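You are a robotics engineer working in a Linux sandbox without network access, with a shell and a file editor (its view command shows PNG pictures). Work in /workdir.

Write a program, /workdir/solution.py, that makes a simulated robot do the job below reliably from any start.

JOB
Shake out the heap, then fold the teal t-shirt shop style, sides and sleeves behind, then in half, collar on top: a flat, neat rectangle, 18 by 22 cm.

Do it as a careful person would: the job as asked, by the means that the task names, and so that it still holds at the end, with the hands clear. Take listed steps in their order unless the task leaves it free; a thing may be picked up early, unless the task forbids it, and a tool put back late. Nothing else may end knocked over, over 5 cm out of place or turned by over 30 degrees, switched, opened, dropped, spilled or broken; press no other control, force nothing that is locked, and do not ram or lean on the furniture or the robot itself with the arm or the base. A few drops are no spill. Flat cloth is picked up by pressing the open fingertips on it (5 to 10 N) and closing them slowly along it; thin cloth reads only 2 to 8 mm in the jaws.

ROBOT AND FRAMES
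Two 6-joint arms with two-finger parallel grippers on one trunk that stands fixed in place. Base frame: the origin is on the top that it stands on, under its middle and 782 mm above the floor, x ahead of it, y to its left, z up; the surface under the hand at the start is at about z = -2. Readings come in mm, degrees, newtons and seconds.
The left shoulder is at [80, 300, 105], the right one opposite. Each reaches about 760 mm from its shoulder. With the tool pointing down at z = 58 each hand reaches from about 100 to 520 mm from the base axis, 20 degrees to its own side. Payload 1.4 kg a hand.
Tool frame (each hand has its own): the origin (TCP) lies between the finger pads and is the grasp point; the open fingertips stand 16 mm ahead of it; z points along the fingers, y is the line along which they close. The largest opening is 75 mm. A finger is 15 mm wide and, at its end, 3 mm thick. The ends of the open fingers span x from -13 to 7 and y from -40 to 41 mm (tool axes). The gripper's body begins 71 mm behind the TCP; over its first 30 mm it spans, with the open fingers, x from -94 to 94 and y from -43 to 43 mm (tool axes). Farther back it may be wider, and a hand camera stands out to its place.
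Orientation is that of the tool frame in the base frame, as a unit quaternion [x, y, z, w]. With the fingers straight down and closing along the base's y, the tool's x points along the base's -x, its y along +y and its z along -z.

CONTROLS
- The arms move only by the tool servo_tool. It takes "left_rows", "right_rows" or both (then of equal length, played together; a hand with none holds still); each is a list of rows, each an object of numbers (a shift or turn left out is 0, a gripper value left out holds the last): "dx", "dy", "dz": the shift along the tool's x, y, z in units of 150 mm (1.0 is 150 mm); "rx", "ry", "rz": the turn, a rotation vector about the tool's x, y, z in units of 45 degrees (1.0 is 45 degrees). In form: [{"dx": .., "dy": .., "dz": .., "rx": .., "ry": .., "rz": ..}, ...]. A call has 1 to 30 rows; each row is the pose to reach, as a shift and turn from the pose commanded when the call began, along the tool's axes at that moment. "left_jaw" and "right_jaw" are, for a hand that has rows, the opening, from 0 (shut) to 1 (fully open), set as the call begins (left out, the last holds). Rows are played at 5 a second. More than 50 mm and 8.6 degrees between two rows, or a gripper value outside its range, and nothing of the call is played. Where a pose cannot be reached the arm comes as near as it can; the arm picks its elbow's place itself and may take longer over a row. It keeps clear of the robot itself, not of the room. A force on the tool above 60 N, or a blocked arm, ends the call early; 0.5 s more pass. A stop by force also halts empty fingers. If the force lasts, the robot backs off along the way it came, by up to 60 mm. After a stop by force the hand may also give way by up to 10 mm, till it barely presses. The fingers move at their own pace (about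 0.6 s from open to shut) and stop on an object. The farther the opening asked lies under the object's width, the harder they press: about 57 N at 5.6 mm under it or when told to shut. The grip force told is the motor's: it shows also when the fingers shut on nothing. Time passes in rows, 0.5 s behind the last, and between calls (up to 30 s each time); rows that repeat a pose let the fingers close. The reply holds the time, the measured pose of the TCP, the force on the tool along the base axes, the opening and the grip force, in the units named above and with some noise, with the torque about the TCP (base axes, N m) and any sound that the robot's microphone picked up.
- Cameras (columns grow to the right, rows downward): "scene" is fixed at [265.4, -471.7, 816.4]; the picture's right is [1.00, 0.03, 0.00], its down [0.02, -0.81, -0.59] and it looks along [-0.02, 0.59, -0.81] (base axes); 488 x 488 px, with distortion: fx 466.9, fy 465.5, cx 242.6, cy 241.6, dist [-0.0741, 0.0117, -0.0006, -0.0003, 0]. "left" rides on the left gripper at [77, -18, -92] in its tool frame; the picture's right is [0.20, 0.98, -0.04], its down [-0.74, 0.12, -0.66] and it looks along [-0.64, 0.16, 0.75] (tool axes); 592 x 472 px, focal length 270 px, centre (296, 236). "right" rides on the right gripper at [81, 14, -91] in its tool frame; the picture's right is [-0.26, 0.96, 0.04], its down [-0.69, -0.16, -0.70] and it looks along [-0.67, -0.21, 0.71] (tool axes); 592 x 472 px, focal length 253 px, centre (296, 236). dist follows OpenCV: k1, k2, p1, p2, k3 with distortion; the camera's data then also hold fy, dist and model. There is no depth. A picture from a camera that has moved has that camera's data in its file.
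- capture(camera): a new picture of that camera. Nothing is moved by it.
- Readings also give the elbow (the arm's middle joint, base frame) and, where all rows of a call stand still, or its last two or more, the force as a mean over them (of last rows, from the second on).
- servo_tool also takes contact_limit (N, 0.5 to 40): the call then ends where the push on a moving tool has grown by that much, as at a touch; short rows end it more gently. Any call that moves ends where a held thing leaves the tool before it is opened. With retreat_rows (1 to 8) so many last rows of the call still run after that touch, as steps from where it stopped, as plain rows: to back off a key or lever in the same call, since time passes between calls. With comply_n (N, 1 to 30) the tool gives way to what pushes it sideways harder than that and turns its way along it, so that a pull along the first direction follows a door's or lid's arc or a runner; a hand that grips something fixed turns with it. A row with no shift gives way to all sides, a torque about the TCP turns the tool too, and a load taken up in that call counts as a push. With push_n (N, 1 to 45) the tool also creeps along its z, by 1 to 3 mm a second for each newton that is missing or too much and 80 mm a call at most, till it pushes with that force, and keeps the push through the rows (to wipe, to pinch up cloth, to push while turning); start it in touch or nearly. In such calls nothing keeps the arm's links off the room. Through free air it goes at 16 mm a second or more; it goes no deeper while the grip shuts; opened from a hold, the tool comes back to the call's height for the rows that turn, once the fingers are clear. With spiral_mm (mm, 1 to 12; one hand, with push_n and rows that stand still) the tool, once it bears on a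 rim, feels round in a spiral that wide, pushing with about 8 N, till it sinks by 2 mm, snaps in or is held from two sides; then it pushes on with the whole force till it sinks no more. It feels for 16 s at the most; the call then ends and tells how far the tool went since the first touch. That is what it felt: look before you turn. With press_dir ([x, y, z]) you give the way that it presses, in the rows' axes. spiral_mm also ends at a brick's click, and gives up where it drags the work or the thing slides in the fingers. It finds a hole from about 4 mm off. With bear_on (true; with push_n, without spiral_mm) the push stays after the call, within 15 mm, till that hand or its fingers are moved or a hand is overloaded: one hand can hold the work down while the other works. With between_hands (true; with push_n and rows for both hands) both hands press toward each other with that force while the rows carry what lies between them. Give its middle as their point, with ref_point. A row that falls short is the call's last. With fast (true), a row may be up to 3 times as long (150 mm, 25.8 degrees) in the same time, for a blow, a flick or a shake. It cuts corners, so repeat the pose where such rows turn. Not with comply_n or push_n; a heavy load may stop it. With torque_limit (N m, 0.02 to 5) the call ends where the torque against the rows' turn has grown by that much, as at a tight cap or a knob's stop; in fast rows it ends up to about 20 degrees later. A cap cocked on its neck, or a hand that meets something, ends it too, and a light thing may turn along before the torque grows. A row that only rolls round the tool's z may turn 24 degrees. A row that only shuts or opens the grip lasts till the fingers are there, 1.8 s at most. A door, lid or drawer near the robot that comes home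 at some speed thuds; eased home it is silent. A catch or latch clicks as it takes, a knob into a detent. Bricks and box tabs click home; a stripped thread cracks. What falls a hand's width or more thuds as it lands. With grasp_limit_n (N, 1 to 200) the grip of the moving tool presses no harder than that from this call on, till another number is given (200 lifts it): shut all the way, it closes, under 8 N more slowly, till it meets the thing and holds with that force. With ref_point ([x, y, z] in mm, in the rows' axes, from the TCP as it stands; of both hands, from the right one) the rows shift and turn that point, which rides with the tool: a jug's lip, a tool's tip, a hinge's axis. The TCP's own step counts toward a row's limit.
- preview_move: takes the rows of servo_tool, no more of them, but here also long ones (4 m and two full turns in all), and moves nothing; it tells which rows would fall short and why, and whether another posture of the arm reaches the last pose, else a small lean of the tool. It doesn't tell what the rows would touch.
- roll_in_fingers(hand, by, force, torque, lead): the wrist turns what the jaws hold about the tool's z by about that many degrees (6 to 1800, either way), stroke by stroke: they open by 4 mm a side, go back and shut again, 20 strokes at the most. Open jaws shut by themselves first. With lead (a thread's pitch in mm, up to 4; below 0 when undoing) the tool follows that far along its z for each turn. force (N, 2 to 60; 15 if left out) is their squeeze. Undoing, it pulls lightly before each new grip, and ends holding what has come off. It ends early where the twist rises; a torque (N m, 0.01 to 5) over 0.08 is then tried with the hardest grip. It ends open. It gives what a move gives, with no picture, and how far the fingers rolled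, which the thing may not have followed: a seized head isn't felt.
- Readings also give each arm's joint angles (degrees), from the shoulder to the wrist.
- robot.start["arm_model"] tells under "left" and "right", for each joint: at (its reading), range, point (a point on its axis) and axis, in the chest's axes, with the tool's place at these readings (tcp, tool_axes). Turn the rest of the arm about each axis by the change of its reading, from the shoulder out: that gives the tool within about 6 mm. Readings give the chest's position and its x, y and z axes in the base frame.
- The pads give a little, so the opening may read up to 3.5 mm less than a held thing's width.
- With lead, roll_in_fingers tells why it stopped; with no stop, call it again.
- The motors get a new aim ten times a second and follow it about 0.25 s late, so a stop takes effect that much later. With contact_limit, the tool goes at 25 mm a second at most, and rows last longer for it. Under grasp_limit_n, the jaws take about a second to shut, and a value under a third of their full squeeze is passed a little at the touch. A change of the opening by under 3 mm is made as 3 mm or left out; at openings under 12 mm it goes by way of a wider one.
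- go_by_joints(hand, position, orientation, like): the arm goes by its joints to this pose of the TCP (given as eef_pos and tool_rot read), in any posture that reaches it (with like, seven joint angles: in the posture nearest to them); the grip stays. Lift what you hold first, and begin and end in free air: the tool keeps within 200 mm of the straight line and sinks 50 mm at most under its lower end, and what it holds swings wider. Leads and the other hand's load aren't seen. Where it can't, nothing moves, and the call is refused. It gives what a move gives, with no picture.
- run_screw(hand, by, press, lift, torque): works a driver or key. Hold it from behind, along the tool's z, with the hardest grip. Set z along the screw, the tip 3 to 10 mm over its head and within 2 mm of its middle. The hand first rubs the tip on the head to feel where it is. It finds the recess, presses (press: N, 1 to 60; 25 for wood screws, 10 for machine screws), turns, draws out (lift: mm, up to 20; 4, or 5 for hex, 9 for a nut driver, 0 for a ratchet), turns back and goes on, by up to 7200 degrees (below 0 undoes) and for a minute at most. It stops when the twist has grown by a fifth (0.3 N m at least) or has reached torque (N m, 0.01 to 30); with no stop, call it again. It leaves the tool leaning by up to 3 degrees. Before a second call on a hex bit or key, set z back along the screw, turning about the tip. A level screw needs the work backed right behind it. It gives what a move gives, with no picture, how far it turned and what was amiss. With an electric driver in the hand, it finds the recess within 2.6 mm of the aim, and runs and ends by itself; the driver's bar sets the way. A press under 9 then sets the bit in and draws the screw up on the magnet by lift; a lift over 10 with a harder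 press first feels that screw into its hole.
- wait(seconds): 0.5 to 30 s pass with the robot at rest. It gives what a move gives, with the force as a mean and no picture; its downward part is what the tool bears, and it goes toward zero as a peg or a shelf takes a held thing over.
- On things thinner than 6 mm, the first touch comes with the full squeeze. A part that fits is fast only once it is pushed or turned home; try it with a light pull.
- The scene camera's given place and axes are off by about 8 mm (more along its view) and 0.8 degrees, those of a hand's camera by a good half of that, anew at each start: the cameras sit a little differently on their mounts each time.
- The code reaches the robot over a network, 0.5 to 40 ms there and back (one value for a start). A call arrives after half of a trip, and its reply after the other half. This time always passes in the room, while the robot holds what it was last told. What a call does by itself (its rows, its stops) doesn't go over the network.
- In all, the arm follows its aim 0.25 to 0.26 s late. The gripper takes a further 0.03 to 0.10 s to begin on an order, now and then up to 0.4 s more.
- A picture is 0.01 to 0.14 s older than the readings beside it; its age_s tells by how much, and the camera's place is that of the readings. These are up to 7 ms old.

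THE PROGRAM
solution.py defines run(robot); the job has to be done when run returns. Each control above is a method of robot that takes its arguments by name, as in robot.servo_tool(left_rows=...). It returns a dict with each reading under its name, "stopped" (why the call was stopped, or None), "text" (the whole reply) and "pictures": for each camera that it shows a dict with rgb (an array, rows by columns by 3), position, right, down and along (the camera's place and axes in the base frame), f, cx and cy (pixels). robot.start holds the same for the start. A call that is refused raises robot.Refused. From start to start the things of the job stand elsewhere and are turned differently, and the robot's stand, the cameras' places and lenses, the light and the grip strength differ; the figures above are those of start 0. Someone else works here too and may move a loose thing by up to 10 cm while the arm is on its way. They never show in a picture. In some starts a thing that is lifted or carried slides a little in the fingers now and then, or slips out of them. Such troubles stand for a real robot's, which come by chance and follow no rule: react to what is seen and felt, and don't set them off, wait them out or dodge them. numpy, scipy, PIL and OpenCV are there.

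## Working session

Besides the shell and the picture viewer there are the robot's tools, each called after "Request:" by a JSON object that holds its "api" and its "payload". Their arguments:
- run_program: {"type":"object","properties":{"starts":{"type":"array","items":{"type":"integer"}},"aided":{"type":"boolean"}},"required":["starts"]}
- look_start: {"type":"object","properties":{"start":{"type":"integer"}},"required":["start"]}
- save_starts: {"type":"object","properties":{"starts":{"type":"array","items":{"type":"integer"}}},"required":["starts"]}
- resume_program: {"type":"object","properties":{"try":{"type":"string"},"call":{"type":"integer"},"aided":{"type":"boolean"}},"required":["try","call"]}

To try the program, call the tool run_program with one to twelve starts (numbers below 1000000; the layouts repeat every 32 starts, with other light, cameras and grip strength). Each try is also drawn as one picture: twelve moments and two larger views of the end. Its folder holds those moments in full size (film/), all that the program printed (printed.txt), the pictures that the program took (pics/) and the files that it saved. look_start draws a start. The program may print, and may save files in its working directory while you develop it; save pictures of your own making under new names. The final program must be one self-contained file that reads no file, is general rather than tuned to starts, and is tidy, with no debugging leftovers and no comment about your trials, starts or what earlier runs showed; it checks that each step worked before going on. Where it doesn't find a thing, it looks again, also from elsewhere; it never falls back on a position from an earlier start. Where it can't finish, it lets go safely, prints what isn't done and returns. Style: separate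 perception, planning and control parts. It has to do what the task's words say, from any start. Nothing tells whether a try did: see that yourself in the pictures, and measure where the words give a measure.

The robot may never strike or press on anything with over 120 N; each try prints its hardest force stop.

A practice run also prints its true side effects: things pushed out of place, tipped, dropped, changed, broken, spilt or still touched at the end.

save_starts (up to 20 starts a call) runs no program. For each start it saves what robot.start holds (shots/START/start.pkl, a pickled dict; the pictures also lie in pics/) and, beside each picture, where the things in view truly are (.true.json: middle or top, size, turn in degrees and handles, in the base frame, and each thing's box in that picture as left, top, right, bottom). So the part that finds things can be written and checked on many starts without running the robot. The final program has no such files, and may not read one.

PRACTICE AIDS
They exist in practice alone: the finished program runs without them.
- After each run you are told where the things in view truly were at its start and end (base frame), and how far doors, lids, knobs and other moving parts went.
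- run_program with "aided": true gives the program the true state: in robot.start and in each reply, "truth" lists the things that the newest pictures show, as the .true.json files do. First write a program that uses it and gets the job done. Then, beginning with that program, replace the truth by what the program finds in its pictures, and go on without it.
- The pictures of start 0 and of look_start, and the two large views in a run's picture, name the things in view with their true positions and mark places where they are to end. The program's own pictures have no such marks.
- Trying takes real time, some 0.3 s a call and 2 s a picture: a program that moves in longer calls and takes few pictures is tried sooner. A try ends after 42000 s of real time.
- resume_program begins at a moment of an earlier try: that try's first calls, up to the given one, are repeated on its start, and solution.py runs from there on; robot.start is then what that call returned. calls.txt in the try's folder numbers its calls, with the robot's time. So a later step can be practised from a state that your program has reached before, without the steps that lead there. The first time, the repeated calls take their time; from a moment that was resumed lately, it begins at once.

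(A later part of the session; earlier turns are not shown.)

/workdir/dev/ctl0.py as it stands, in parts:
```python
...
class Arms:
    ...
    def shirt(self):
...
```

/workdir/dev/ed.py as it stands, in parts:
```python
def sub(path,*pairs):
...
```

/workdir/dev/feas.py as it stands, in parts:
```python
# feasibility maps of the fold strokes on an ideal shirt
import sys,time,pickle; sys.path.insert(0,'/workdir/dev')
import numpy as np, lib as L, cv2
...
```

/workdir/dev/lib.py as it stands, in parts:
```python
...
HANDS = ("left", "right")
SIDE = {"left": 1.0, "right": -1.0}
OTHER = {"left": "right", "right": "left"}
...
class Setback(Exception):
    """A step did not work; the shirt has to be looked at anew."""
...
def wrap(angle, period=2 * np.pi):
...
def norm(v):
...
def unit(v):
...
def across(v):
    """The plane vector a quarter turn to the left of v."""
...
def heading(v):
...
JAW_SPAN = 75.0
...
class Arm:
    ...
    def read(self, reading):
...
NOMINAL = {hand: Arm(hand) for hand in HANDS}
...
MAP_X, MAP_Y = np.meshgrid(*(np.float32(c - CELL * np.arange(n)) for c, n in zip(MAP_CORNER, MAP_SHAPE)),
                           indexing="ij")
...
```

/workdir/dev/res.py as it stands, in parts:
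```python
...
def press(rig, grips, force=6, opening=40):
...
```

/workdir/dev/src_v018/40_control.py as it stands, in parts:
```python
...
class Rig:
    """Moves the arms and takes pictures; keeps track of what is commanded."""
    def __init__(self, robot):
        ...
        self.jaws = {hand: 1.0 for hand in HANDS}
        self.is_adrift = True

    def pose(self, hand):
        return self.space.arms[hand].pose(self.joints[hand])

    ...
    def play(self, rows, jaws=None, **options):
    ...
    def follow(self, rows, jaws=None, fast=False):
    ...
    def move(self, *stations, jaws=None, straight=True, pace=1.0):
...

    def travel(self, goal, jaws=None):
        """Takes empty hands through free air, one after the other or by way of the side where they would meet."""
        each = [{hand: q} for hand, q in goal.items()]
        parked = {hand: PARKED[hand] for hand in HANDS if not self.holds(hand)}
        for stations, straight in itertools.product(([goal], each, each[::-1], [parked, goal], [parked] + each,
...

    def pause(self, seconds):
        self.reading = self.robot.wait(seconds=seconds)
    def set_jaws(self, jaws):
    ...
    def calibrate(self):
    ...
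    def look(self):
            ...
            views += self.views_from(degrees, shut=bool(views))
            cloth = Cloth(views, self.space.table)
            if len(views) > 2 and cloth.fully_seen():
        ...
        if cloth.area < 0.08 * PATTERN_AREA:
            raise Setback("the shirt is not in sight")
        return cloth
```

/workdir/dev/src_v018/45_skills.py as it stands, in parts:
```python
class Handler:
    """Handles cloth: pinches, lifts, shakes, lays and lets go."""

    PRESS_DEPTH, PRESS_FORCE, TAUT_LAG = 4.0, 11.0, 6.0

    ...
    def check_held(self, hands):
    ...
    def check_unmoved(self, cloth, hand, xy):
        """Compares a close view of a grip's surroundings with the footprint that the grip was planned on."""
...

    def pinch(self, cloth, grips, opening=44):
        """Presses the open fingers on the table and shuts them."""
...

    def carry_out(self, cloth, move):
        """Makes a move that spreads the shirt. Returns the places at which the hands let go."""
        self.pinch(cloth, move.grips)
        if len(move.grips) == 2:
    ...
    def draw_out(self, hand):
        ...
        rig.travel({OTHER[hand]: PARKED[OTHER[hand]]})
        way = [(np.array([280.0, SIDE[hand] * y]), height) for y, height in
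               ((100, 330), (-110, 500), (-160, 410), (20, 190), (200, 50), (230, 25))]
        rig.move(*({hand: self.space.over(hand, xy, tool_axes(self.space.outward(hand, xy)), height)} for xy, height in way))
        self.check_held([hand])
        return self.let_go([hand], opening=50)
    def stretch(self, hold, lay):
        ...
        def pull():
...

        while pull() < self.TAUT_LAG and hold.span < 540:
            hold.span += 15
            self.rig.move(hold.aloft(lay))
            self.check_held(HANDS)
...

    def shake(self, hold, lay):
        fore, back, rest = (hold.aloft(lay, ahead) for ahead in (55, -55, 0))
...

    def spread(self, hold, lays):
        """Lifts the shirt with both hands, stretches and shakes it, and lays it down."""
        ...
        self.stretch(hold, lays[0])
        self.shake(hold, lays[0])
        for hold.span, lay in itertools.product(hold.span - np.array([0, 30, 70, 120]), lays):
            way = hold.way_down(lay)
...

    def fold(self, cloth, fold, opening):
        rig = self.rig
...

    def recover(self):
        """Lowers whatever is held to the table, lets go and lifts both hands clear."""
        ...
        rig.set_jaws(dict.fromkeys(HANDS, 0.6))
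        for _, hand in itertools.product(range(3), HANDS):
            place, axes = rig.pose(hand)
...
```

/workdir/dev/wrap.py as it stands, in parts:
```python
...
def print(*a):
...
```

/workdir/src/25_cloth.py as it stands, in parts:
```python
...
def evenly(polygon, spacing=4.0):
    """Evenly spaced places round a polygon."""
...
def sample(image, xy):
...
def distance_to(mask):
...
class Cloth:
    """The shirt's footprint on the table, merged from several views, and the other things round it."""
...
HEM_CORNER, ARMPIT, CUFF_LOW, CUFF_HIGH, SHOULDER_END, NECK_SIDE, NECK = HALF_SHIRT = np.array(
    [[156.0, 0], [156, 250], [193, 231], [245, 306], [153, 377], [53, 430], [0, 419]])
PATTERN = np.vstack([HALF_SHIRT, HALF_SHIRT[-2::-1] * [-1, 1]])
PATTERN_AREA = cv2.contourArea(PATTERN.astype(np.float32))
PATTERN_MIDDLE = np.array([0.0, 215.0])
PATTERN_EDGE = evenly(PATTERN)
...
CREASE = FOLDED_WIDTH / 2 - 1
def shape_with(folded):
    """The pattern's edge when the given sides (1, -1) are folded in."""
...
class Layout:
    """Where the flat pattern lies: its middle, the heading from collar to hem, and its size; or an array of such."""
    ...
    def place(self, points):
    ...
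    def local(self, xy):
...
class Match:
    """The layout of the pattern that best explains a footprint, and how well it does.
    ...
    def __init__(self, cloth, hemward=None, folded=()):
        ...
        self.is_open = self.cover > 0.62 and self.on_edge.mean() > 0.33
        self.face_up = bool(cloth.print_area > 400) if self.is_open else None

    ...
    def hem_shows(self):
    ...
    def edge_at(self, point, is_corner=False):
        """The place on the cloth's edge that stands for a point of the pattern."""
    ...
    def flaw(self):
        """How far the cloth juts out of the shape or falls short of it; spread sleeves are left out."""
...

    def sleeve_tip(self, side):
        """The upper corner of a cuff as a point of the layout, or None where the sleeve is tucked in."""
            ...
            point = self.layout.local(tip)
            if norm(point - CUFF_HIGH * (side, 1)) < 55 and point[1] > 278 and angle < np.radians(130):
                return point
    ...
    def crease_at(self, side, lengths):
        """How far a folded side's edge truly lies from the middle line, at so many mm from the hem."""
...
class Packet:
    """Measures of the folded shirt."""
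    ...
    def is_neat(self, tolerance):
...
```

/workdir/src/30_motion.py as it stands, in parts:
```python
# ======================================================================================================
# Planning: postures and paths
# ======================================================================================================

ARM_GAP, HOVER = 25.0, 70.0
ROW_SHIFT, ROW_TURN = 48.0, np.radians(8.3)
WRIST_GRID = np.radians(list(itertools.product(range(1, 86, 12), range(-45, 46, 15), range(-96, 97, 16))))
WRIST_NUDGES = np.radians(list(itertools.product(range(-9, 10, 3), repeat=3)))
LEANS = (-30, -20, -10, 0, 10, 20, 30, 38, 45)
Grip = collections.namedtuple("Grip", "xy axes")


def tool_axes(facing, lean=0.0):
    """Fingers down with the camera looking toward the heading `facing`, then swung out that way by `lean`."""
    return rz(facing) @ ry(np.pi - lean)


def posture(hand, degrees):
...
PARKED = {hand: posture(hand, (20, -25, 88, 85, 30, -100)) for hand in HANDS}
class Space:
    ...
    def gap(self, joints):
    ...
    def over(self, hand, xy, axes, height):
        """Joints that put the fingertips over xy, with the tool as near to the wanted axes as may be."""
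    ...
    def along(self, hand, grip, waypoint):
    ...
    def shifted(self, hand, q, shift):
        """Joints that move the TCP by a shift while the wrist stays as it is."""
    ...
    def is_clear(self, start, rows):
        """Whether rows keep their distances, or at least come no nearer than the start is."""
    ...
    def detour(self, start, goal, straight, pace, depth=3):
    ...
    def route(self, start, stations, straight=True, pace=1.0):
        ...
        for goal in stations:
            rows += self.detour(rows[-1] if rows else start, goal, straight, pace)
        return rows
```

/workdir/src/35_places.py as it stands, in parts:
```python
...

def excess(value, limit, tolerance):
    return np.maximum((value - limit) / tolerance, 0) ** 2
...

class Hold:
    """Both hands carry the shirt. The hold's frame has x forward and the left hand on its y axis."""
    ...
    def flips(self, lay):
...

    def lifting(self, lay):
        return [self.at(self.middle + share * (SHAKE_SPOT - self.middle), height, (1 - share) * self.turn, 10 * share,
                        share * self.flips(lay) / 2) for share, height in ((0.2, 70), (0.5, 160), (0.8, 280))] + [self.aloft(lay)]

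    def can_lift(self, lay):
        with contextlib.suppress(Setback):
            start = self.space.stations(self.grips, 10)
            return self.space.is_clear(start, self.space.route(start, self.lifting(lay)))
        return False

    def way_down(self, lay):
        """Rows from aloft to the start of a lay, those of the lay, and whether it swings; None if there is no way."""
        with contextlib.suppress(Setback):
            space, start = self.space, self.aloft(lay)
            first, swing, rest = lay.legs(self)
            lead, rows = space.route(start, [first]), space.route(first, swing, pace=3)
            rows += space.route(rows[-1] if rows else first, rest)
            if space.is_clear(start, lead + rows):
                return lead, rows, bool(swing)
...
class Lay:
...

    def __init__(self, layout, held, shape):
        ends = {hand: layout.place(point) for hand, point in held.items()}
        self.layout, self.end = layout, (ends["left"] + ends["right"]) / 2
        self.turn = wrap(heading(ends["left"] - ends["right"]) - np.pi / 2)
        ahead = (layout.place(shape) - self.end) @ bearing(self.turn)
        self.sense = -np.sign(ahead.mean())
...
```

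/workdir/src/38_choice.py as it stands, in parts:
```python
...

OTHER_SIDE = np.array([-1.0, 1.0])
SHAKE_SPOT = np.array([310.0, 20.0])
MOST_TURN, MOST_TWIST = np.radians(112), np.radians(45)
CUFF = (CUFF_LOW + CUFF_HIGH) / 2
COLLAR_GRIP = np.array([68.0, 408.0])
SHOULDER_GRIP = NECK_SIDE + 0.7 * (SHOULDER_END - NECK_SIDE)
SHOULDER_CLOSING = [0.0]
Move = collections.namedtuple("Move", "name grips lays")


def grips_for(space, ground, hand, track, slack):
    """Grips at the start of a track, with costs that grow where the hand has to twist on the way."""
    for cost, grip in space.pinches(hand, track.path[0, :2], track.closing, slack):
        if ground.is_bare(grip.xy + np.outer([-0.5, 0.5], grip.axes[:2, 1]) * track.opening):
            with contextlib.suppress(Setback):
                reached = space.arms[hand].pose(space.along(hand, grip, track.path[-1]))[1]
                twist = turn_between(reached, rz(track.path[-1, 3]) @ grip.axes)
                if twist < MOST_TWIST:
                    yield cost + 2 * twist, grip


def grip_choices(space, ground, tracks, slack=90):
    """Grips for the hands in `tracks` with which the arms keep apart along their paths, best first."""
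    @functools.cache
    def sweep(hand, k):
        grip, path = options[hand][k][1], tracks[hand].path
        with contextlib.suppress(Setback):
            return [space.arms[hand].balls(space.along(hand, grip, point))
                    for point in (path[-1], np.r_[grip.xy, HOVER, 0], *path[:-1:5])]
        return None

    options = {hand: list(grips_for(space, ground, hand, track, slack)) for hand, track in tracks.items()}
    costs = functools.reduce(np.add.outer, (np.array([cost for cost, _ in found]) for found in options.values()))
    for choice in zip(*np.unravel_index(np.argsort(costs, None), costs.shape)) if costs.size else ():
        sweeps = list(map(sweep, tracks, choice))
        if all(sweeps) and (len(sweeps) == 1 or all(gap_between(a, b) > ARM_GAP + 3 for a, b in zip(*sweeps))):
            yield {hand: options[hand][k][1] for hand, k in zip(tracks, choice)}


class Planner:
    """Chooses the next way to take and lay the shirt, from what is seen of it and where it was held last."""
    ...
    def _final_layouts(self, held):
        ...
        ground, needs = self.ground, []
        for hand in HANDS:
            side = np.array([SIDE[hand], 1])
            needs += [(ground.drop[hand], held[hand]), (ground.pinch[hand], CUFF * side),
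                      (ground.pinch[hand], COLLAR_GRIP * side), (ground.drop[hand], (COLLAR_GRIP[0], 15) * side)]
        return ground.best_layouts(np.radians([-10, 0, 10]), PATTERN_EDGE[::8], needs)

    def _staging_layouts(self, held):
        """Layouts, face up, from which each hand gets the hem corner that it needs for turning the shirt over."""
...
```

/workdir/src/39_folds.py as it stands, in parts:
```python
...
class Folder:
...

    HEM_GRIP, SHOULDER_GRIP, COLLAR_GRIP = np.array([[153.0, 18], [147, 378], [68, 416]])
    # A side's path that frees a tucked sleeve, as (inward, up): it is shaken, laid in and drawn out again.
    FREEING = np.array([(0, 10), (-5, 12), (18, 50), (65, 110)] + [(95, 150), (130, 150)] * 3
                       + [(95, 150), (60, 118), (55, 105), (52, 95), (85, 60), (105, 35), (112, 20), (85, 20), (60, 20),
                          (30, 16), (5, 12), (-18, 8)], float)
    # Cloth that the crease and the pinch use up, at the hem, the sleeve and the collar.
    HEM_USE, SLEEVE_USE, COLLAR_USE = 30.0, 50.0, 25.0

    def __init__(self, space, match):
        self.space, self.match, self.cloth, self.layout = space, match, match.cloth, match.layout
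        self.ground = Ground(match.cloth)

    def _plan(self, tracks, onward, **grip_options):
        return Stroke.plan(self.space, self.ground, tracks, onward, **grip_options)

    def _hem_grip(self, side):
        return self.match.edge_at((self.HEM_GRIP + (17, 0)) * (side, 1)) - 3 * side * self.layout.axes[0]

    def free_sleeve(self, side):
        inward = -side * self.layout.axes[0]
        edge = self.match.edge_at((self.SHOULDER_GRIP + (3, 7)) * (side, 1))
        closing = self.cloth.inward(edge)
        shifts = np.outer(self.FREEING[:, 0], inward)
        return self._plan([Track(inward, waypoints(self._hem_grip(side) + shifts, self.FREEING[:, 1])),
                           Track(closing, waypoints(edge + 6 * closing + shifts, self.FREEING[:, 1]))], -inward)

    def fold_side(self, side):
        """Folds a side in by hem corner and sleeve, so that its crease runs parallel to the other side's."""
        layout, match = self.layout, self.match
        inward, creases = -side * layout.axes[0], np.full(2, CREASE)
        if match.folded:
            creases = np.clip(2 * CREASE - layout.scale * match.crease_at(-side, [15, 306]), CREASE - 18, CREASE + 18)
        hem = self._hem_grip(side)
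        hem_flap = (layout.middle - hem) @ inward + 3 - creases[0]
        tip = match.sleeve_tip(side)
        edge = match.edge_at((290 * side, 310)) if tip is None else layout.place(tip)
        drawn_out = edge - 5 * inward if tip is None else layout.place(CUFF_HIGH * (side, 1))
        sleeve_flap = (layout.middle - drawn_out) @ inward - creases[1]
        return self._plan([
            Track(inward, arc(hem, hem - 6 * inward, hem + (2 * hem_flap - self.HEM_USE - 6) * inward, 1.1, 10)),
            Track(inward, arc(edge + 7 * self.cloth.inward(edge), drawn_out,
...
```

```bash
cd /workdir && cat > /tmp/e1.py <<'EOF'
import sys; sys.path.insert(0,'/workdir/dev')
from ed import sub
s=open('/workdir/src/38_choice.py').read()
grips=s[s.index('def grips_for('):s.index('class Planner')]
grips=grips.replace('hand, track, slack)','hand, track)').replace('track.closing, slack)','track.closing, track.slack)').replace('tracks, slack=90)','tracks)')
open('/workdir/src/32_grips.py','w').write('''# ======================================================================================================
# Planning: grips
# ======================================================================================================

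MOST_TWIST = np.radians(45)
NARROW, WIDE = 26.0, 44.0
# What a hand is to do: its path, the line along which its jaws should close, by how many degrees they may
# miss that line, and how far they open.
Track = collections.namedtuple("Track", "path closing slack opening", defaults=[90, NARROW])


def waypoints(places, heights, yaws=0.0):
    """Rows of a path: the fingertips' place, their height over the table, and the hand's turn."""
    return np.c_[places, np.broadcast_to(heights, len(places)), np.broadcast_to(yaws, len(places))]


'''+grips)
sub('src/35_places.py',
('def excess(','class Hold'),
'''HEADINGS = np.arange(-180, 180, 5)
GRID_ROWS = np.array(list(itertools.product(HEADINGS, range(220, 441, 10), range(-90, 211, 10))), float)
GRID = Layout(GRID_ROWS[:, 1:], np.radians(GRID_ROWS[:, 0]))
SHAKE_SPOT = np.array([310.0, 20.0])


def excess(value, limit, tolerance):
    return np.maximum((value - limit) / tolerance, 0) ** 2


def jointly(*costs):
    return np.sqrt(sum(cost ** 2 for cost in costs))


def best_layouts(costs):
    """From costs over the grid, the cheapest layout of each heading with its cost."""
    for rows in np.split(np.arange(len(costs)), len(HEADINGS)):
        k = rows[costs[rows].argmin()]
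        yield costs[k], Layout(GRID.middle[k], GRID.hemward[k])


def cheapest(items, count=None):
    """The things of (cost, thing) pairs in the order of their costs."""
    return [thing for _, thing in sorted(items, key=lambda item: item[0])[:count]]


class Ground:
    """Rates how badly places and layouts suit lying cloth, a pinch or a passing hand; 1 is about the limit."""

    def __init__(self, cloth):
        self.to_others = distance_to(cloth.others) - distance_to(~cloth.others)
        self.to_standing = distance_to(cloth.standing)
        to_mast = np.hypot(MAP_X, MAP_Y)
        reach = {hand: np.hypot(MAP_X - arm.base[0], MAP_Y - arm.base[1]) for hand, arm in NOMINAL.items()}
        self.lying = (excess(to_mast, 95, -30) + sum(excess(r, 125, -45) for r in reach.values())
                      + excess(MAP_X, 570, 60) + excess(MAP_X, 70, -50) + excess(np.abs(MAP_Y), 350, 35)
                      + excess(self.to_standing, 55, -25))
        self.covering = np.sqrt(excess(self.to_others, 25, -100))
        self.passing, self.pinch = {}, {}
        for hand, arm in NOMINAL.items():
            past_mast = (arm.base[0] * SIDE[hand] * -MAP_Y + abs(arm.base[1]) * MAP_X) / np.maximum(reach[hand], 1)
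            self.passing[hand] = jointly(excess(reach[hand], 235, -60), excess(reach[hand], 450, 220),
                                         excess(reach[OTHER[hand]], 230, -110), excess(to_mast, 200, -110),
                                         excess(past_mast, 150, -90), excess(np.abs(MAP_Y), 260, 70),
                                         excess(self.to_standing, 110, -50))
            self.pinch[hand] = jointly(self.passing[hand], excess(self.to_others, 80, -52))

    def is_bare(self, fingers):
        return sample(self.to_others, fingers).min() > 15

    @staticmethod
    def worst(image, points, layouts=GRID):
        return np.max([sample(image, layouts.place(point)) for point in points], 0)

    @staticmethod
    def pair(images, points, layouts=GRID):
        """The cost of the left hand at the first point of the pattern while the right hand is at the second."""
        places = dict(zip(HANDS, map(layouts.place, points)))
        costs = [sample(images[hand], places[hand]) for hand in HANDS]
        outs = {hand: places[hand] - NOMINAL[hand].base[:2] for hand in HANDS}
        for hand, other in OTHER.items():
            wrist = places[other] - 80 * outs[other] / norm(outs[other])[..., None] - NOMINAL[hand].base[:2]
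            way, length = outs[hand].T / norm(outs[hand]), norm(outs[hand]) - 80
            aside, beyond = -SIDE[hand] * np.sum(wrist.T * across(way), 0), np.sum(wrist.T * way, 0) - length
            costs.append(excess(np.where(beyond > 0, np.hypot(aside, beyond), aside), 240, -150))
        return jointly(*costs)


''',
('    def lifting(','    def can_lift'),
'''    def lifting(self, lay):
        return [self.at(self.middle + share * (SHAKE_SPOT - self.middle), height, (1 - share) * self.turn, 10 * share,
                        share * self.flips(lay) / 2) for share, height in ((0.2, 70), (0.5, 160), (0.8, 280))] + [self.aloft(lay)]

    def shaking(self, lay):
        fore, back, rest = (self.aloft(lay, ahead) for ahead in (55, -55, 0))
        return [fore, fore, back, back] * 3 + [rest] * 3

    def widen(self, lay, by=15.0):
        """Widens the hold, if the shirt can still be shaken then."""
        self.span += by
        with contextlib.suppress(Setback):
            if self.span < 540 and self.shaking(lay):
                return True
        self.span -= by
        return False

''',
'self.space.route(start, self.lifting(lay)))','self.space.route(start, self.lifting(lay) + self.shaking(lay)[:3]))',
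'''    def __init__(self, layout, held, shape):
        ends = {hand: layout.place(point) for hand, point in held.items()}
        self.layout, self.end = layout, (ends["left"] + ends["right"]) / 2
        self.turn = wrap(heading(ends["left"] - ends["right"]) - np.pi / 2)
''','''    def __init__(self, layout, held, shape):
        left, right = layout.place(held)
        self.layout, self.end, self.turn = layout, (left + right) / 2, wrap(heading(left - right) - np.pi / 2)
''')
sub('src/38_choice.py',('OTHER_SIDE = ',None),
'''OTHER_SIDE = np.array([-1.0, 1.0])
MOST_TURN = np.radians(112)
SHOULDER_HOLD = NECK_SIDE + 0.7 * (SHOULDER_END - NECK_SIDE)
# Edges by which the open shirt can be held: the points in the left and right hand, and how untidily it then falls.
Edge = collections.namedtuple("Edge", "name points roughness")
EDGES = (Edge("hem", np.array([HEM_CORNER, HEM_CORNER * OTHER_SIDE]), 0.5),
         Edge("shoulders", np.array([SHOULDER_HOLD, SHOULDER_HOLD * OTHER_SIDE]), 0.0),
         Edge("side", np.array([HEM_CORNER, SHOULDER_END]), 2.0),
         Edge("side", np.array([SHOULDER_END, HEM_CORNER]), 2.0))
Move = collections.namedtuple("Move", "name grips lays")


def laying_cost(ground, held, shape):
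    """The cost, over the grid, of laying down a shape that hangs from two of its points."""
    forward = -across(held[0] - held[1])
    is_away = (shape.mean(0) - held[0]) @ forward < 0
    turn = heading((forward @ GRID.axes).T)
    return (jointly(ground.worst(ground.lying, shape), ground.pair(ground.passing, held)) + 0.3 * turn ** 2
            + 0.6 * is_away + (2.5 if is_away else 0.3) * ground.worst(ground.covering, shape))


class Outlook:
    """For each way to hold the open shirt, the lays that lead soonest to a layout in which it can be folded.

    `mirror` (1, -1) tells whether an edge's points are mirrored as seen from above; `face` is 1 for face down.
    """

    def __init__(self, ground):
        self.points = {(k, mirror): edge.points * (mirror, 1) for k, edge in enumerate(EDGES) for mirror in (1, -1)}
        self.put = {way: laying_cost(ground, points, PATTERN_EDGE[::10]) for way, points in self.points.items()}
        self.ready, self.onward = folding_cost(ground), {1: np.inf, -1: np.inf}
        take = {way: 1 + 0.3 * EDGES[way[0]].roughness + 2 * ground.pair(ground.pinch, points)
                for way, points in self.points.items()}
        for _ in range(3):
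            self.onward = {face: np.min([take[way] + self.value(way, face) for way in take], 0) for face in (1, -1)}

    def _costs(self, way, face):
        k, mirror = way
        for flip in (1, -1):
            rest = self.onward[face * flip]
            if face * flip == 1:
                rest = np.minimum(rest, 2 * self.ready + EDGES[k].roughness)
            yield self.points[k, mirror * flip], self.put[k, mirror * flip] + rest

    def value(self, way, face):
        return min(costs.min() for _, costs in self._costs(way, face))

    def lays(self, way, face):
        found = [(cost, (layout, held)) for held, costs in self._costs(way, face) for cost, layout in best_layouts(costs)]
        return [Lay(layout, held, PATTERN) for layout, held in cheapest(found, 10)]


class Spreader:
    """Chooses the next way to take and lay the shirt, from what is seen of it and where it was held last."""

    def __init__(self, space, cloth, last_move=None, last_held=()):
        self.space, self.cloth, self.last_move, self.last_held = space, cloth, last_move, last_held
        self.ground, self.match = Ground(cloth), Match(cloth)

    def moves(self):
        """All feasible moves, the most promising first."""
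        yield from self._pattern_moves()
        by_ends = self._by_tips("ends", self.cloth.ends(), 270)
        if self.last_move == "end" and self.cloth.area < 0.42 * PATTERN_AREA:
            yield from by_ends
        if len(self.last_held) == 2 or self.cloth.area > 0.42 * PATTERN_AREA:
            for tips in self._neighbouring_corners():
                yield from self._by_tips("corners", tips, 410)
        if self.last_move == "end":
            yield from by_ends
        yield from self._draws()

    def _track(self, tip):
        inward = self.cloth.inward(tip)
        return Track(waypoints([tip + 14 * inward], 0), across(inward), opening=WIDE)

    def _novelty(self, xy):
        """How far places lie from the line along which the shirt was held last."""
        if not self.last_held:
            return np.full(np.shape(xy)[:-1], 100.0)
        return cKDTree(np.linspace(self.last_held[0], self.last_held[-1], 40)).query(xy)[0]

    def _draws(self):
        """One-handed lifts by the place that hung lowest, or else by one that is easy to get at."""
        outline = self.cloth.outline
        merit = self._novelty(outline) if self.last_held else -0.3 * norm(outline - SHAKE_SPOT)
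        costs = {hand: 60 * sample(self.ground.pinch[hand], outline) - merit for hand in HANDS}
        tried = {hand: [] for hand in HANDS}
        for _, k, hand in sorted((costs[hand][k], k, hand) for hand in HANDS for k in range(len(outline))):
            if all(norm(outline[k] - xy) > 30 for xy in tried[hand]):
                tried[hand].append(outline[k])
                for grips in itertools.islice(grip_choices(self.space, self.ground, {hand: self._track(outline[k])}), 1):
                    yield Move("end" if self.last_held else "heap", grips, [])

    def _neighbouring_corners(self):
        """Pairs of sharp corners, not both held before, with about a hem's length of straight edge between them."""
        pairs, edge = [], cKDTree(self.cloth.outline)
        hull = cv2.convexHull(self.cloth.outline.astype(np.float32))
        corners = [(tip, angle) for tip, angle in self.cloth.corners() if cv2.pointPolygonTest(hull, tuple(tip), True) < 8]
        for (a, angle_a), (b, angle_b) in itertools.combinations(corners, 2):
            novelty = self._novelty(np.array([a, b])).max()
            if 170 < norm(a - b) < 400 and novelty > 45:
                bulge = edge.query(np.linspace(a, b, 20))[0].mean()
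                pairs.append((angle_a + angle_b + bulge / 15 + abs(norm(a - b) - 300) / 120 - novelty / 150, (a, b)))
        return cheapest(pairs, 4)

    def _by_tips(self, name, tips, depth):
        ground, half = self.ground, norm(tips[0] - tips[1]) / 2 + 20
        shape = np.array([(-half, 0), (half, 0), (100, depth), (-100, depth)])
        costs = laying_cost(ground, shape[:2], evenly(shape, 40)) + ground.pair(ground.pinch, shape[:2])
        if depth < 300:
            costs = costs + ground.worst(np.minimum(*ground.pinch.values()), shape[2:])
        lays = [Lay(layout, shape[:2], shape) for layout in cheapest(best_layouts(costs), 8)]
        tracks = sorted(map(self._track, tips), key=lambda track: -track.path[0, 1])
        yield from itertools.islice((move for order in (tracks, tracks[::-1]) for move in self._held(name, order, lays)), 1)

    def _pattern_moves(self):
        """Holds by hem, shoulders or a side, where the shirt's shape shows them."""
        match, options = self.match, []
        if not (match.is_open or match.hem_shows()):
            return
        outlook, face = Outlook(self.ground), -1 if match.face_up else 1
        for way, points in outlook.points.items():
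            edge = EDGES[way[0]]
            tips = [match.edge_at(point, point[1] == 0) for point in points]
            miss = norm(match.layout.place(points) - tips).max()
            if miss < 110 and (match.is_open or edge.name == "hem"):
                cost = (outlook.value(way, face) + 0.3 * edge.roughness + 0.5 * (edge.name == self.last_move)
                        + max(miss - 10, 0) / (30 if edge.name == "hem" else 12))
                options.append((cost, (edge.name, way, tips)))
        for name, way, tips in cheapest(options):
            tracks = [track._replace(closing=across(track.closing)) if point[1] > 0 else track
                      for track, point in zip(map(self._track, tips), outlook.points[way])]
            yield from self._held(name, tracks, outlook.lays(way, face))

    def _held(self, name, tracks, lays):
        """The move, if there is one, that takes the shirt at two tracks (left, right) and makes one of the lays."""
        if abs(wrap(heading(tracks[0].path[0] - tracks[1].path[0]) - np.pi / 2)) > MOST_TURN:
            return
        for grips in itertools.islice(grip_choices(self.space, self.ground, dict(zip(HANDS, tracks))), 0, 9, 4):
            hold = Hold(self.space, grips, self.cloth.middle)
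            for k, lay in enumerate(lays if hold.can_lift(lays[0]) else ()):
                if hold.way_down(lay):
                    yield Move(name, grips, lays[k:])
                    return


''')
sub('src/25_cloth.py','self.face_up = bool(cloth.print_area > 400) if self.is_open else None','self.face_up = cloth.print_area > 400',
'def sleeve_tip(self, side):','def sleeve_tip(self, side, within=55.0):','CUFF_HIGH * (side, 1)) < 55 and','CUFF_HIGH * (side, 1)) < within and')
sub('src/39_folds.py',('Track = ',None),
'''HEM_GRIP, SHOULDER_GRIP, COLLAR_GRIP = np.array([[153.0, 18], [147, 378], [68, 416]])
# Places of the two hands, in the pattern, where they pinch and where they pass in a side's fold and in the last one.
SIDE_FOLD = np.array([(HEM_GRIP, CUFF_HIGH), (HEM_GRIP, SHOULDER_GRIP)]), np.array([((26, 18), (-45, 306))])
HALF_FOLD = np.array([(COLLAR_GRIP, COLLAR_GRIP * OTHER_SIDE)]), np.array([((72, 0), (-72, 0))])
Gesture = collections.namedtuple("Gesture", "name tracks side", defaults=[0])


def folding_cost(ground, folded=(), layouts=GRID):
    """How badly layouts suit the next fold and, with less weight, the one after it."""
    def fold_cost(pinches, passes, side=1):
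        stages = [(ground.pinch, points) for points in pinches] + [(ground.passing, points) for points in passes]
        return np.min([np.max([ground.pair(images, points[::order] * (side, 1), layouts) for images, points in stages], 0)
                       for order in (1, -1)], 0)

    costs = [*np.sort([fold_cost(*SIDE_FOLD, side) for side in (1, -1) if side not in folded], 0), fold_cost(*HALF_FOLD)]
    shape = shape_with(folded)[::10]
    return (jointly(costs[0], ground.worst(ground.lying, shape, layouts)) + 0.3 * sum(map(np.sqrt, costs[1:2]))
            + 0.2 * ground.worst(ground.covering, shape, layouts))


def arc(taken, start, end, arch, landing):
    """The path that draws pinched cloth out to `start` and carries it over to `end`."""
    share = np.linspace(0, 1, 19)
    places = start + np.outer(1 - np.cos(share * np.pi), end - start) / 2
    heights = 8 + (landing - 8) * share + arch * norm(end - start) / 2 * np.sin(share * np.pi)
    return np.vstack([waypoints([taken], 10), waypoints(places, heights)])


class Stroke:
    """A gesture with its grips: both hands take the lying cloth, move along paths, and slip off it."""

    def __init__(self, space, gesture, grips, tracks):
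        self.space, self.name, self.side, self.grips = space, gesture.name, gesture.side, grips
        self.paths = {hand: track.path for hand, track in tracks.items()}
        onward = unit(np.diff(self.paths["left"][-2:, :2], axis=0)[0]) * (self.name != "slide")
        self.exit = [self._station(-1, further * onward, dict.fromkeys(HANDS, -rise))
                     for further, rise in ((8, 1), (20, 8), (22, 60))]

    def stations(self, depths=dict.fromkeys(HANDS, 0.0)):
        return [self._station(k, (0, 0), depths) for k in range(len(self.paths["left"]))]

    def _station(self, k, shift, depths):
        return {hand: self.space.along(hand, self.grips[hand], path[k] + np.r_[shift, -depths[hand], 0])
                for hand, path in self.paths.items()}

    @classmethod
    def plan(cls, space, ground, gesture):
        """The stroke that makes a gesture, or None where the arms cannot."""
        tracks = dict(zip(HANDS, sorted(gesture.tracks, key=lambda track: -track.path[0, 1])))
        if min(sample(ground.to_standing, track.path).min() for track in gesture.tracks) < 50:
            return None
        for grips in itertools.islice(grip_choices(space, ground, tracks), 15):
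            with contextlib.suppress(Setback):
                stroke, above = cls(space, gesture, grips, tracks), space.stations(grips, HOVER)
                if space.is_clear(above, space.route(above, [space.stations(grips, -8)] + stroke.stations() + stroke.exit)):
                    return stroke
        return None


class Folder:
    """Plans the strokes that fold a shirt which lies flat and face down. `freed` lists sleeves shaken free."""

    # A side's path that frees a tucked sleeve, as (inward, up): it is shaken, laid in and drawn out again.
    FREEING = np.array([(0, 10), (-5, 12), (18, 50), (65, 110)] + [(95, 150), (130, 150)] * 3
                       + [(95, 150), (60, 118), (55, 105), (52, 95), (85, 60), (105, 35), (112, 20), (85, 20), (60, 20),
                          (30, 16), (8, 12), (-10, 8)], float)
    # Cloth that the crease and the pinch use up, at the hem, the sleeve and the collar.
    HEM_USE, SLEEVE_USE, COLLAR_USE = 30.0, 50.0, 25.0

    def __init__(self, space, match, freed=()):
        self.space, self.match, self.freed = space, match, freed
        self.cloth, self.layout, self.ground = match.cloth, match.layout, Ground(match.cloth)

    def next_stroke(self):
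        """The next step of the folding, or a slide to where it can be made, or None."""
        sides = sorted({1, -1} - set(self.match.folded), key=lambda side: side * self.layout.axes[0, 0])
        gestures = [self._fold_side(side) if self._is_free(side) else self._free_sleeve(side) for side in sides]
        gestures = gestures or [self._fold_in_half()]
        return self._first(gestures) or self._first(
            slide for slide, target in self._slides() if self._first(self._moved(each, target) for each in gestures))

    def _first(self, gestures):
        return next(filter(None, (Stroke.plan(self.space, self.ground, gesture) for gesture in gestures)), None)

    def _is_free(self, side):
        times = self.freed.count(side)
        return times > 1 or self.match.sleeve_tip(side, 55 if times else 25) is not None

    def _hem_grip(self, side):
        return self.match.edge_at((HEM_GRIP + (17, 0)) * (side, 1)) - 3 * side * self.layout.axes[0]

    def _free_sleeve(self, side):
        inward = -side * self.layout.axes[0]
        edge = self.match.edge_at((SHOULDER_GRIP + (3, 7)) * (side, 1))
        closing = self.cloth.inward(edge)
        shifts, heights = np.outer(self.FREEING[:, 0], inward), self.FREEING[:, 1]
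        return Gesture("free", [Track(waypoints(self._hem_grip(side) + shifts, heights), inward),
                                Track(waypoints(edge + 6 * closing + shifts, heights), closing)], side)

    def _fold_side(self, side):
        """Folds a side in by hem corner and sleeve, so that its crease runs parallel to the other side's."""
        layout, match = self.layout, self.match
        inward, creases = -side * layout.axes[0], np.full(2, CREASE)
        if match.folded:
            creases = np.clip(2 * CREASE - layout.scale * match.crease_at(-side, [15, 306]), CREASE - 18, CREASE + 18)
        hem = self._hem_grip(side)
        hem_flap = (layout.middle - hem) @ inward + 3 - creases[0]
        tip = match.sleeve_tip(side)
        edge = match.edge_at((290 * side, 310)) if tip is None else layout.place(tip)
        drawn_out = edge - 5 * inward if tip is None else layout.place(CUFF_HIGH * (side, 1))
        sleeve_flap = (layout.middle - drawn_out) @ inward - creases[1]
        paths = (arc(hem, hem - 6 * inward, hem + (2 * hem_flap - self.HEM_USE - 6) * inward, 1.1, 10),
                 arc(edge + 7 * self.cloth.inward(edge), drawn_out,
                     drawn_out + (2 * sleeve_flap - self.SLEEVE_USE) * inward, 0.8, 14))
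        return Gesture("fold", [Track(path, inward) for path in paths], side)

    def _fold_in_half(self):
        hemward = -self.layout.axes[1]
        u, v = self.layout.local(self.cloth.outline).T
        hem, top = (self.cloth.outline @ hemward)[[np.argmin(np.abs(u) + np.abs(v)), np.argmax(v)]]
        tracks = []
        for side in (1, -1):
            taken = self.cloth.outline[np.argmin(np.abs(u - side * COLLAR_GRIP[0]) + 1e3 * (v < 300))] + 4 * hemward
            start = taken + 4 * side * self.layout.axes[0]
            travel = hem + top - 2 * taken @ hemward - self.COLLAR_USE
            tracks.append(Track(arc(taken, start, start + travel * hemward, 0.6, 20), hemward, 45))
        return Gesture("halve", tracks)

    def _moved(self, gesture, target):
        """A gesture as it would be if the shirt lay at another layout."""
        turn = self.layout.axes.T @ target.axes
        return gesture._replace(tracks=[
            track._replace(path=np.c_[target.middle + (track.path[:, :2] - self.layout.middle) @ turn, track.path[:, 2:]],
                           closing=track.closing @ turn) for track in gesture.tracks])

    def _slides(self):
        """Gestures that press on the leading edge and draw the shirt along the table, with where it lies then."""
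        layout, folded = self.layout, self.match.folded
        left, right = (side * (55 if side in folded else 126) for side in (1, -1))
        corners = np.array([(left, 35), (left, 365), (right, 365), (right, 35), (left, 35)])
        edges = [corners[k:k + 2] for k in range(4)] if len(folded) < 2 else [corners[:2] * (0, 1)]
        need, options = folding_cost(self.ground, folded), []
        for edge in edges:
            outward = -across(unit((edge[1] - edge[0]) @ layout.axes))
            starts = np.array(sorted(layout.place(edge), key=lambda xy: -xy[1]))
            points = PATTERN_MIDDLE + (starts - layout.middle) @ layout.axes.T
            costs = jointly(need, self.ground.pair(self.ground.pinch, points))
            for start, point in zip(starts, points):
                shift = GRID.place(point) - start
                costs = costs + norm(shift) / 1200 + (len(folded) < 2) * excess(0.7 * norm(shift) - shift @ outward, 0, 25)
            options += [(cost, (starts, points, target)) for cost, target in best_layouts(costs)
                        if cost < 2.5 and abs(wrap(target.hemward - layout.hemward)) < np.radians(32)]
        for starts, points, target in cheapest(options, 8):
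            yaws = np.linspace(0, wrap(target.hemward - layout.hemward), 12)
            yield Gesture("slide", [Track(waypoints(np.linspace(start, end, len(yaws)), 0, yaws), layout.axes[1])
                                    for start, end in zip(starts, target.place(points))]), target


''')
sub('src/30_motion.py','''            rows += self.detour(rows[-1] if rows else start, goal, straight, pace)
        return rows
''','''            rows += self.detour(rows[-1] if rows else start, goal, straight, pace)
        return rows

    def passage(self, start, goal):
        """Rows that take empty hands through free air: together or in turn, and round by stand-offs where need be."""
        def stand_off(joints):
            return {hand: joints[hand] + random.random(6) * (PARKED[hand] - joints[hand]) for hand in goal}

        def height(joints, hand):
            return self.arms[hand].pose(joints[hand])[0][2]

        random = np.random.default_rng(0)
        floor = {hand: min(height(start, hand), height(goal, hand), 130) - 12 for hand in goal}
        for stations in [[goal], [PARKED, goal]] + [[stand_off(start), stand_off(goal), goal] for _ in range(40)]:
            for turns in ([goal], *itertools.permutations([hand] for hand in goal)):
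                rows = self.route(start, [{hand: station[hand] for hand in hands} for hands in turns for station in stations],
                                  False, 2)
                if self.is_clear(start, rows) and all(height(row, hand) > floor[hand] for row in rows for hand in goal):
                    return rows
        raise Setback("the way is not clear")
''')
sub('src/40_control.py',('    def travel(','    def pause'),'''    def travel(self, goal, jaws=None):
        self.play(self.space.passage(self.joints, goal), jaws, fast=True)

''','''        self.is_adrift = True

    def pose''','''        self.is_adrift = True
        self.cloth = None

    def pose''','cloth = Cloth(views, self.space.table)','cloth = Cloth(views, self.space.table, self.cloth)','''in sight")
        return cloth''','''in sight")
        self.cloth = cloth
        return cloth''')
sub('src/45_skills.py','PRESS_DEPTH, PRESS_FORCE, TAUT_LAG = 4.0, 11.0, 6.0','PINCH_FORCE, SLIDE_FORCE, TAUT_LAG = 11.0, 6.0, 6.0',
('    def pinch(','    def carry_out'),'''    def press(self, cloth, grips, opening, force):
        """Presses the open fingers on the cloth. Returns how far under the table each hand is commanded for it."""
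        rig = self.rig
        depths = dict.fromkeys(grips, force - 7)

        def pressed():
            return {hand: self.space.over(hand, *grip, -depths[hand]) for hand, grip in grips.items()}

        above = self.space.stations(grips, HOVER if cloth.area > 0.3 * PATTERN_AREA else HOVER + 40)
        if self.space.gap({**rig.joints, **above}) < 3 * ARM_GAP:
            above = {**PARKED, **above}
        rig.travel(above, dict.fromkeys(grips, opening / JAW_SPAN))
        for hand, grip in grips.items():
            self.check_unmoved(cloth, hand, grip.xy)
        rig.move(*(self.space.stations(grips, height + 7 - force) for height in (39, 24, 15, 7)), pressed())
        for _ in range(3):
            missing = {hand: force - rig.reading[hand + "_wrist_force"][2] for hand in grips}
            if max(missing.values()) < 0:
                break
            depths = {hand: depths[hand] + np.clip((missing[hand] + 3) / 2.5, 0, 5) for hand in grips}
            rig.move(pressed())
        return depths

    def pinch(self, cloth, grips, opening):
        self.press(cloth, grips, opening, self.PINCH_FORCE)
        self.rig.set_jaws(dict.fromkeys(grips, 0.0))
        self.rig.move(self.space.stations(grips, 0), self.space.stations(grips, 10))
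        self.check_held(grips)

    def withdraw(self, hands, away=(0, 0)):
        """Lifts open hands off the cloth; they draw back toward their own sides where it is narrow."""
        rig, space = self.rig, self.space
        for back in (0, 20, 45):
            with contextlib.suppress(Setback):
                homeward = {hand: back * unit((300, 180 * SIDE[hand]) - rig.place(hand)[:2]) for hand in hands}
                return rig.move(*({hand: space.shifted(hand, rig.joints[hand], np.r_[away + share * homeward[hand], rise])
                                   for hand in hands} for share, rise in ((0.2, 12), (1, HOVER))))
        raise Setback("the hands cannot be lifted")

    def let_go(self, hands, away=(0, 0), opening=38):
        places = [self.rig.place(hand)[:2] for hand in hands]
        self.rig.set_jaws(dict.fromkeys(hands, opening / JAW_SPAN))
        with contextlib.suppress(Setback):
            self.withdraw(hands, away)
        return places

''',
'self.pinch(cloth, move.grips)','self.pinch(cloth, move.grips, WIDE)',
('        way = [(np.array([280.0','        self.check_held([hand])'),
'''        for reach in (150, 125, 100, 75):
            way = [(np.array([280.0, SIDE[hand] * y]), height) for y, height in
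                   ((100, 330), (50 - reach, 500), (-reach, 410), (30, 190), (200, 50), (230, 25))]
            rows = self.space.route(rig.joints, [{hand: self.space.over(hand, xy, tool_axes(self.space.outward(hand, xy)), height)}
                                                 for xy, height in way])
            if self.space.is_clear(rig.joints, rows):
                break
        rig.follow(rows)
''',
'''        while pull() < self.TAUT_LAG and hold.span < 540:
            hold.span += 15
''','''        while pull() < self.TAUT_LAG and hold.widen(lay):
''',
('    def shake(','    def spread'),'',
'''        self.shake(hold, lays[0])
''','''        rig.move(*hold.shaking(lays[0]), pace=3)
        self.check_held(HANDS)
''',
('    def fold(','    def recover'),'''    def stroke(self, cloth, stroke):
        """Makes one stroke of the folding."""
        rig = self.rig
        if stroke.name == "slide":
            rig.move(*stroke.stations(self.press(cloth, stroke.grips, NARROW, self.SLIDE_FORCE)))
        else:
            self.pinch(cloth, stroke.grips, NARROW)
            rig.move(*stroke.stations())
            self.check_held(HANDS)
            rig.set_jaws(dict.fromkeys(HANDS, 22 / JAW_SPAN))
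        rig.move(*stroke.exit)

''',
('        for _, hand in itertools.product(range(3), HANDS):',None),
'''        for hand in HANDS:
            with contextlib.suppress(Setback):
                if rig.place(hand)[2] < 100:
                    self.withdraw([hand])


''')
EOF
python3 /tmp/e1.py && cat > src/50_job.py <<'EOF'
# ======================================================================================================
# The job
# ======================================================================================================

class Job:
    """Spreads and folds the shirt. It is looked at after every step, and spread anew where a fold went wrong."""

    MOST_MOVES, MOST_STROKES = 22, 14
    # For each attempt: by how many mm the shirt may be out of shape.
    TOLERANCES = (16, 18, 22, 28, 40)

    def __init__(self, rig):
        self.rig, self.space, self.handler = rig, rig.space, Handler(rig)

    def _attempt(self, action, *arguments):
        """Tells whether an action went through, and what it returned; after a setback the hands are freed."""
        try:
            return True, action(*arguments)
        except Setback as setback:
            print("Setback:", setback)
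            self.handler.recover()
            return False, None

    def _look(self):
        for _ in range(3):
            seen, cloth = self._attempt(self.rig.look)
            if seen:
                return cloth
        raise Setback("the shirt cannot be found")

    def spread(self, tolerance):
        """Shakes the shirt out and lays it down till it lies flat and face down where it can be folded."""
        last_move, last_held, failures = None, (), 0
        for count in range(self.MOST_MOVES):
            spreader = Spreader(self.space, self._look(), last_move, last_held)
            match = spreader.match
            if (match.is_open and not match.face_up and match.flaw() < tolerance + max(count - 8, 0)
                    and folding_cost(spreader.ground, (), match.layout) < 4 and Folder(self.space, match).next_stroke()):
                return match
            moves = list(itertools.islice(spreader.moves(), max(failures, 1)))
            if not moves:
                raise Setback("the shirt lies out of reach")
            done, held = self._attempt(self.handler.carry_out, match.cloth, moves[-1])
            last_move, last_held, failures = (moves[-1].name, held, 0) if done else (last_move, last_held, failures + 1)
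        raise Setback("the shirt could not be spread flat")

    def fold(self, match, tolerance):
        """Folds sides and sleeves in and the shirt in half. Returns the packet, or None where a step spoilt the shape."""
        freed = []
        for _ in range(self.MOST_STROKES):
            stroke = Folder(self.space, match, freed).next_stroke()
            if stroke is None:
                break
            done, _ = self._attempt(self.handler.stroke, match.cloth, stroke)
            cloth = self._look()
            if stroke.name == "halve" and cloth.area < 0.8 * match.cloth.area:
                return Packet(cloth)
            if stroke.name == "free" and done:
                freed.append(stroke.side)
            outcomes = [match.folded] + ([match.folded + (stroke.side,)] if stroke.name == "fold" else [])
            match = min((Match(cloth, match.layout.hemward, folded) for folded in outcomes), key=Match.flaw)
            if match.flaw() > tolerance + 8:
                break
        return None

    def do(self):
        for tolerance in self.TOLERANCES:
            packet = self.fold(self.spread(tolerance), tolerance)
            if packet and packet.is_neat(tolerance):
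                print(f"The shirt is folded, {packet.width:.0f} by {packet.length:.0f} mm, with the collar on top.")
                return
        raise Setback("the shirt is not folded neatly")


def run(robot):
    rig = Rig(robot)
    try:
        rig.calibrate()
        Job(rig).do()
    except Setback as setback:
        print("The job is not done:", setback)
        with contextlib.suppress(Setback):
            Handler(rig).recover()
            rig.travel(PARKED)
EOF
./build.sh final; cat /tmp/feas2.txt
```

```text
near theta [10, 20, 30, 40, 50, 60, 70] y range(140, -81, -20) mean t 0.2 max 2.2
420 ............ .......44444 ....44444433 ...444332222 ..4421111111 ..4311111111 ..3211111111
400 ............ .......44444 ....44444333 ...443322221 ..4322111111 ..4311111111 ..3211111111
380 ............ ......444444 .....4443333 ...443322111 ..4322111111 ..4311111111 ..3211111111
360 ............ ......444443 .....4433332 ...443222111 ..4322111111 ..4311111111 ..3211111111
340 ............ ......444443 .....4433222 ...443322111 ..4332211222 ..4321232222 ..3422222211
320 ............ ......444433 .....4433221 ....43222212 ..443311233. ..43122..... ..322.....21
300 ............ .......44333 .....4433321 ....44411122 ..4441113... ..4312...... ..32.......2
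280 ............ .......44333 ......443321 ....4431122. ..434112.... ..4322...... ..3........2
260 ............ .......44332 .....3443312 ....344112.. ..43222..... ..432....... ...........2
240 ............ .......44444 .....322411. ....32222... ..44333..... ............ ............
```

```bash
while pgrep -f feas2.py >/dev/null && [ $SECONDS -lt 560 ]; do sleep 5; done; tail -n +12 /tmp/feas2.txt | grep -c theta; ps aux | grep feas2 | head -3
```

```text
0
```

```bash
timeout 570 bash -c 'while [ $(grep -c theta /tmp/feas2.txt) -lt 5 ]; do sleep 5; done'; cd /workdir/dev; python3 model.py
```

```text
('near', 'fnear') digit=5*cost feasible; letter (a=0..j=9) infeasible
420 ...ihgfedddd ..hfedc21222 ..ge21101111 ..h421000000 ..8520000000 ..7420000000 .j6310000001
400 ...ihgfedccc ..hfedc21112 ..he32100011 ..i531000000 ..8521000000 ..8421011111 .j6311111113
380 ...igfeedccc ..hfed221111 ..ife2210000 ..j632100000 ..9531001111 ..8421122222 .j6322222235
360 ...igfeddcbb ..igfe321101 ..jhf3211111 ...743211111 ..9632112233 ..8532334444 ..6444444358
340 ...ihfeddcbb ..jhgf432111 ...ig5322222 ...853222222 ..+643233445 ..8644456666 ..765666657+
320 ...ihgfedcbb ...jig542223 ....i6433333 ...j64444334 ..+754e4567h ..97567hijji ..9iij..ji9.
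300 ...jihgfeccc .....ig5344e ....j75555ff ....756gggfg ..+8gggghij. ..+ihij..... ............
280 .....jhgedee ......i656gh .....i67iiih ....8iijjihi ..+9ijjij... ............ ............
260 ......jhffgg ......j77ij. .....9ij.... ....j....... ..+......... ............ ............
240 .......jhhij .......i.... .....j...... ............ ............ ............ ............
('far', 'ffar') digit=5*cost feasible; letter (a=0..j=9) infeasible
420 deeffgghhij. deeeffgghij. 3deeeffgghi. 33ddeeeffggi 22333ddeeefg 222222333dee 332222222233
400 dddeeffgghj. 33deeeffghi. 233deeeffghj 22233deeefgh 22222233deef 22222222233d 322221122222
380 2233eeefggi. 2233deeffgh. 22233deeefgj 2222233deefh 1111222233de 111111122223 311111111112
360 22223deefgij bc2233deefhj 1122233deegi 111122233deg 111111222234 100011111122 311100001111
340 112223deghj. bb12223defgj 111122233efh 11111122234f 000111111223 100000011112 310000000001
320 11112235h... b11122345gij 0111112233fh 000111112235 000000111123 100000000111 310000000000
300 1111124hj... 0011123579.. 00011123455h 000001111235 000000001113 100000000001 310000000000
280 111123gij... 00001358.... 00001134689. 000000112234 000000000012 100000000001 310000000000
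260 211235ghj... 100124i..... 00001357++.. 0000011345fg 00000000001c 100000000001 310000000002
240 3224efghj... 11013g...... 1001258+.... 000012457ij. 0000111112dd 1000000000bc 310000000013
('half',) digit=5*cost feasible; letter (a=0..j=9) infeasible
420 766554444444 i77665544433 +98766554443 ++9877655444 .++987665544 ..+9876655ee ...98766feee
400 655444333333 hg6554433333 987665544333 +98766554433 .+9876654433 .++8766544dd ..+87665eede
380 644333222224 g65444332234 876554433322 +87665443332 .+8765544332 .+97665443dc .+986654edde
360 853322221247 ffe433222357 h65544332345 976554433222 +97655443322 .+87654433cd .+976544ddde
340 .7dc2211246j fee33222358. g55433323579 976544332345 +87554332223 ..86544332cd .+865443dcde
320 .ifcc2234gj. fdd3cddegi.. gfeddddeg8.. i6feed234679 .8gf43322345 .j75443322de ..8g5433cdef
300 ..geddefgi.. geddeffgi... fedefffhj... igeeeeef79.. .hfedd234578 .jgf4d322dfg ..hfe33ccdfg
280 ..igggghi... igfgghij.... fffghii..... hfgggghi.... .hfeddefhj.. .jgeddccefhi ..hfedccdegh
260 ............ .jjjj....... hiij........ hiijjj...... .ggggghj.... .igedcdegi.. .jgeddcdeghj
240 ............ ............ ............ ............ jjjjii...... .igfeegh.... .jhfeddegi..
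```

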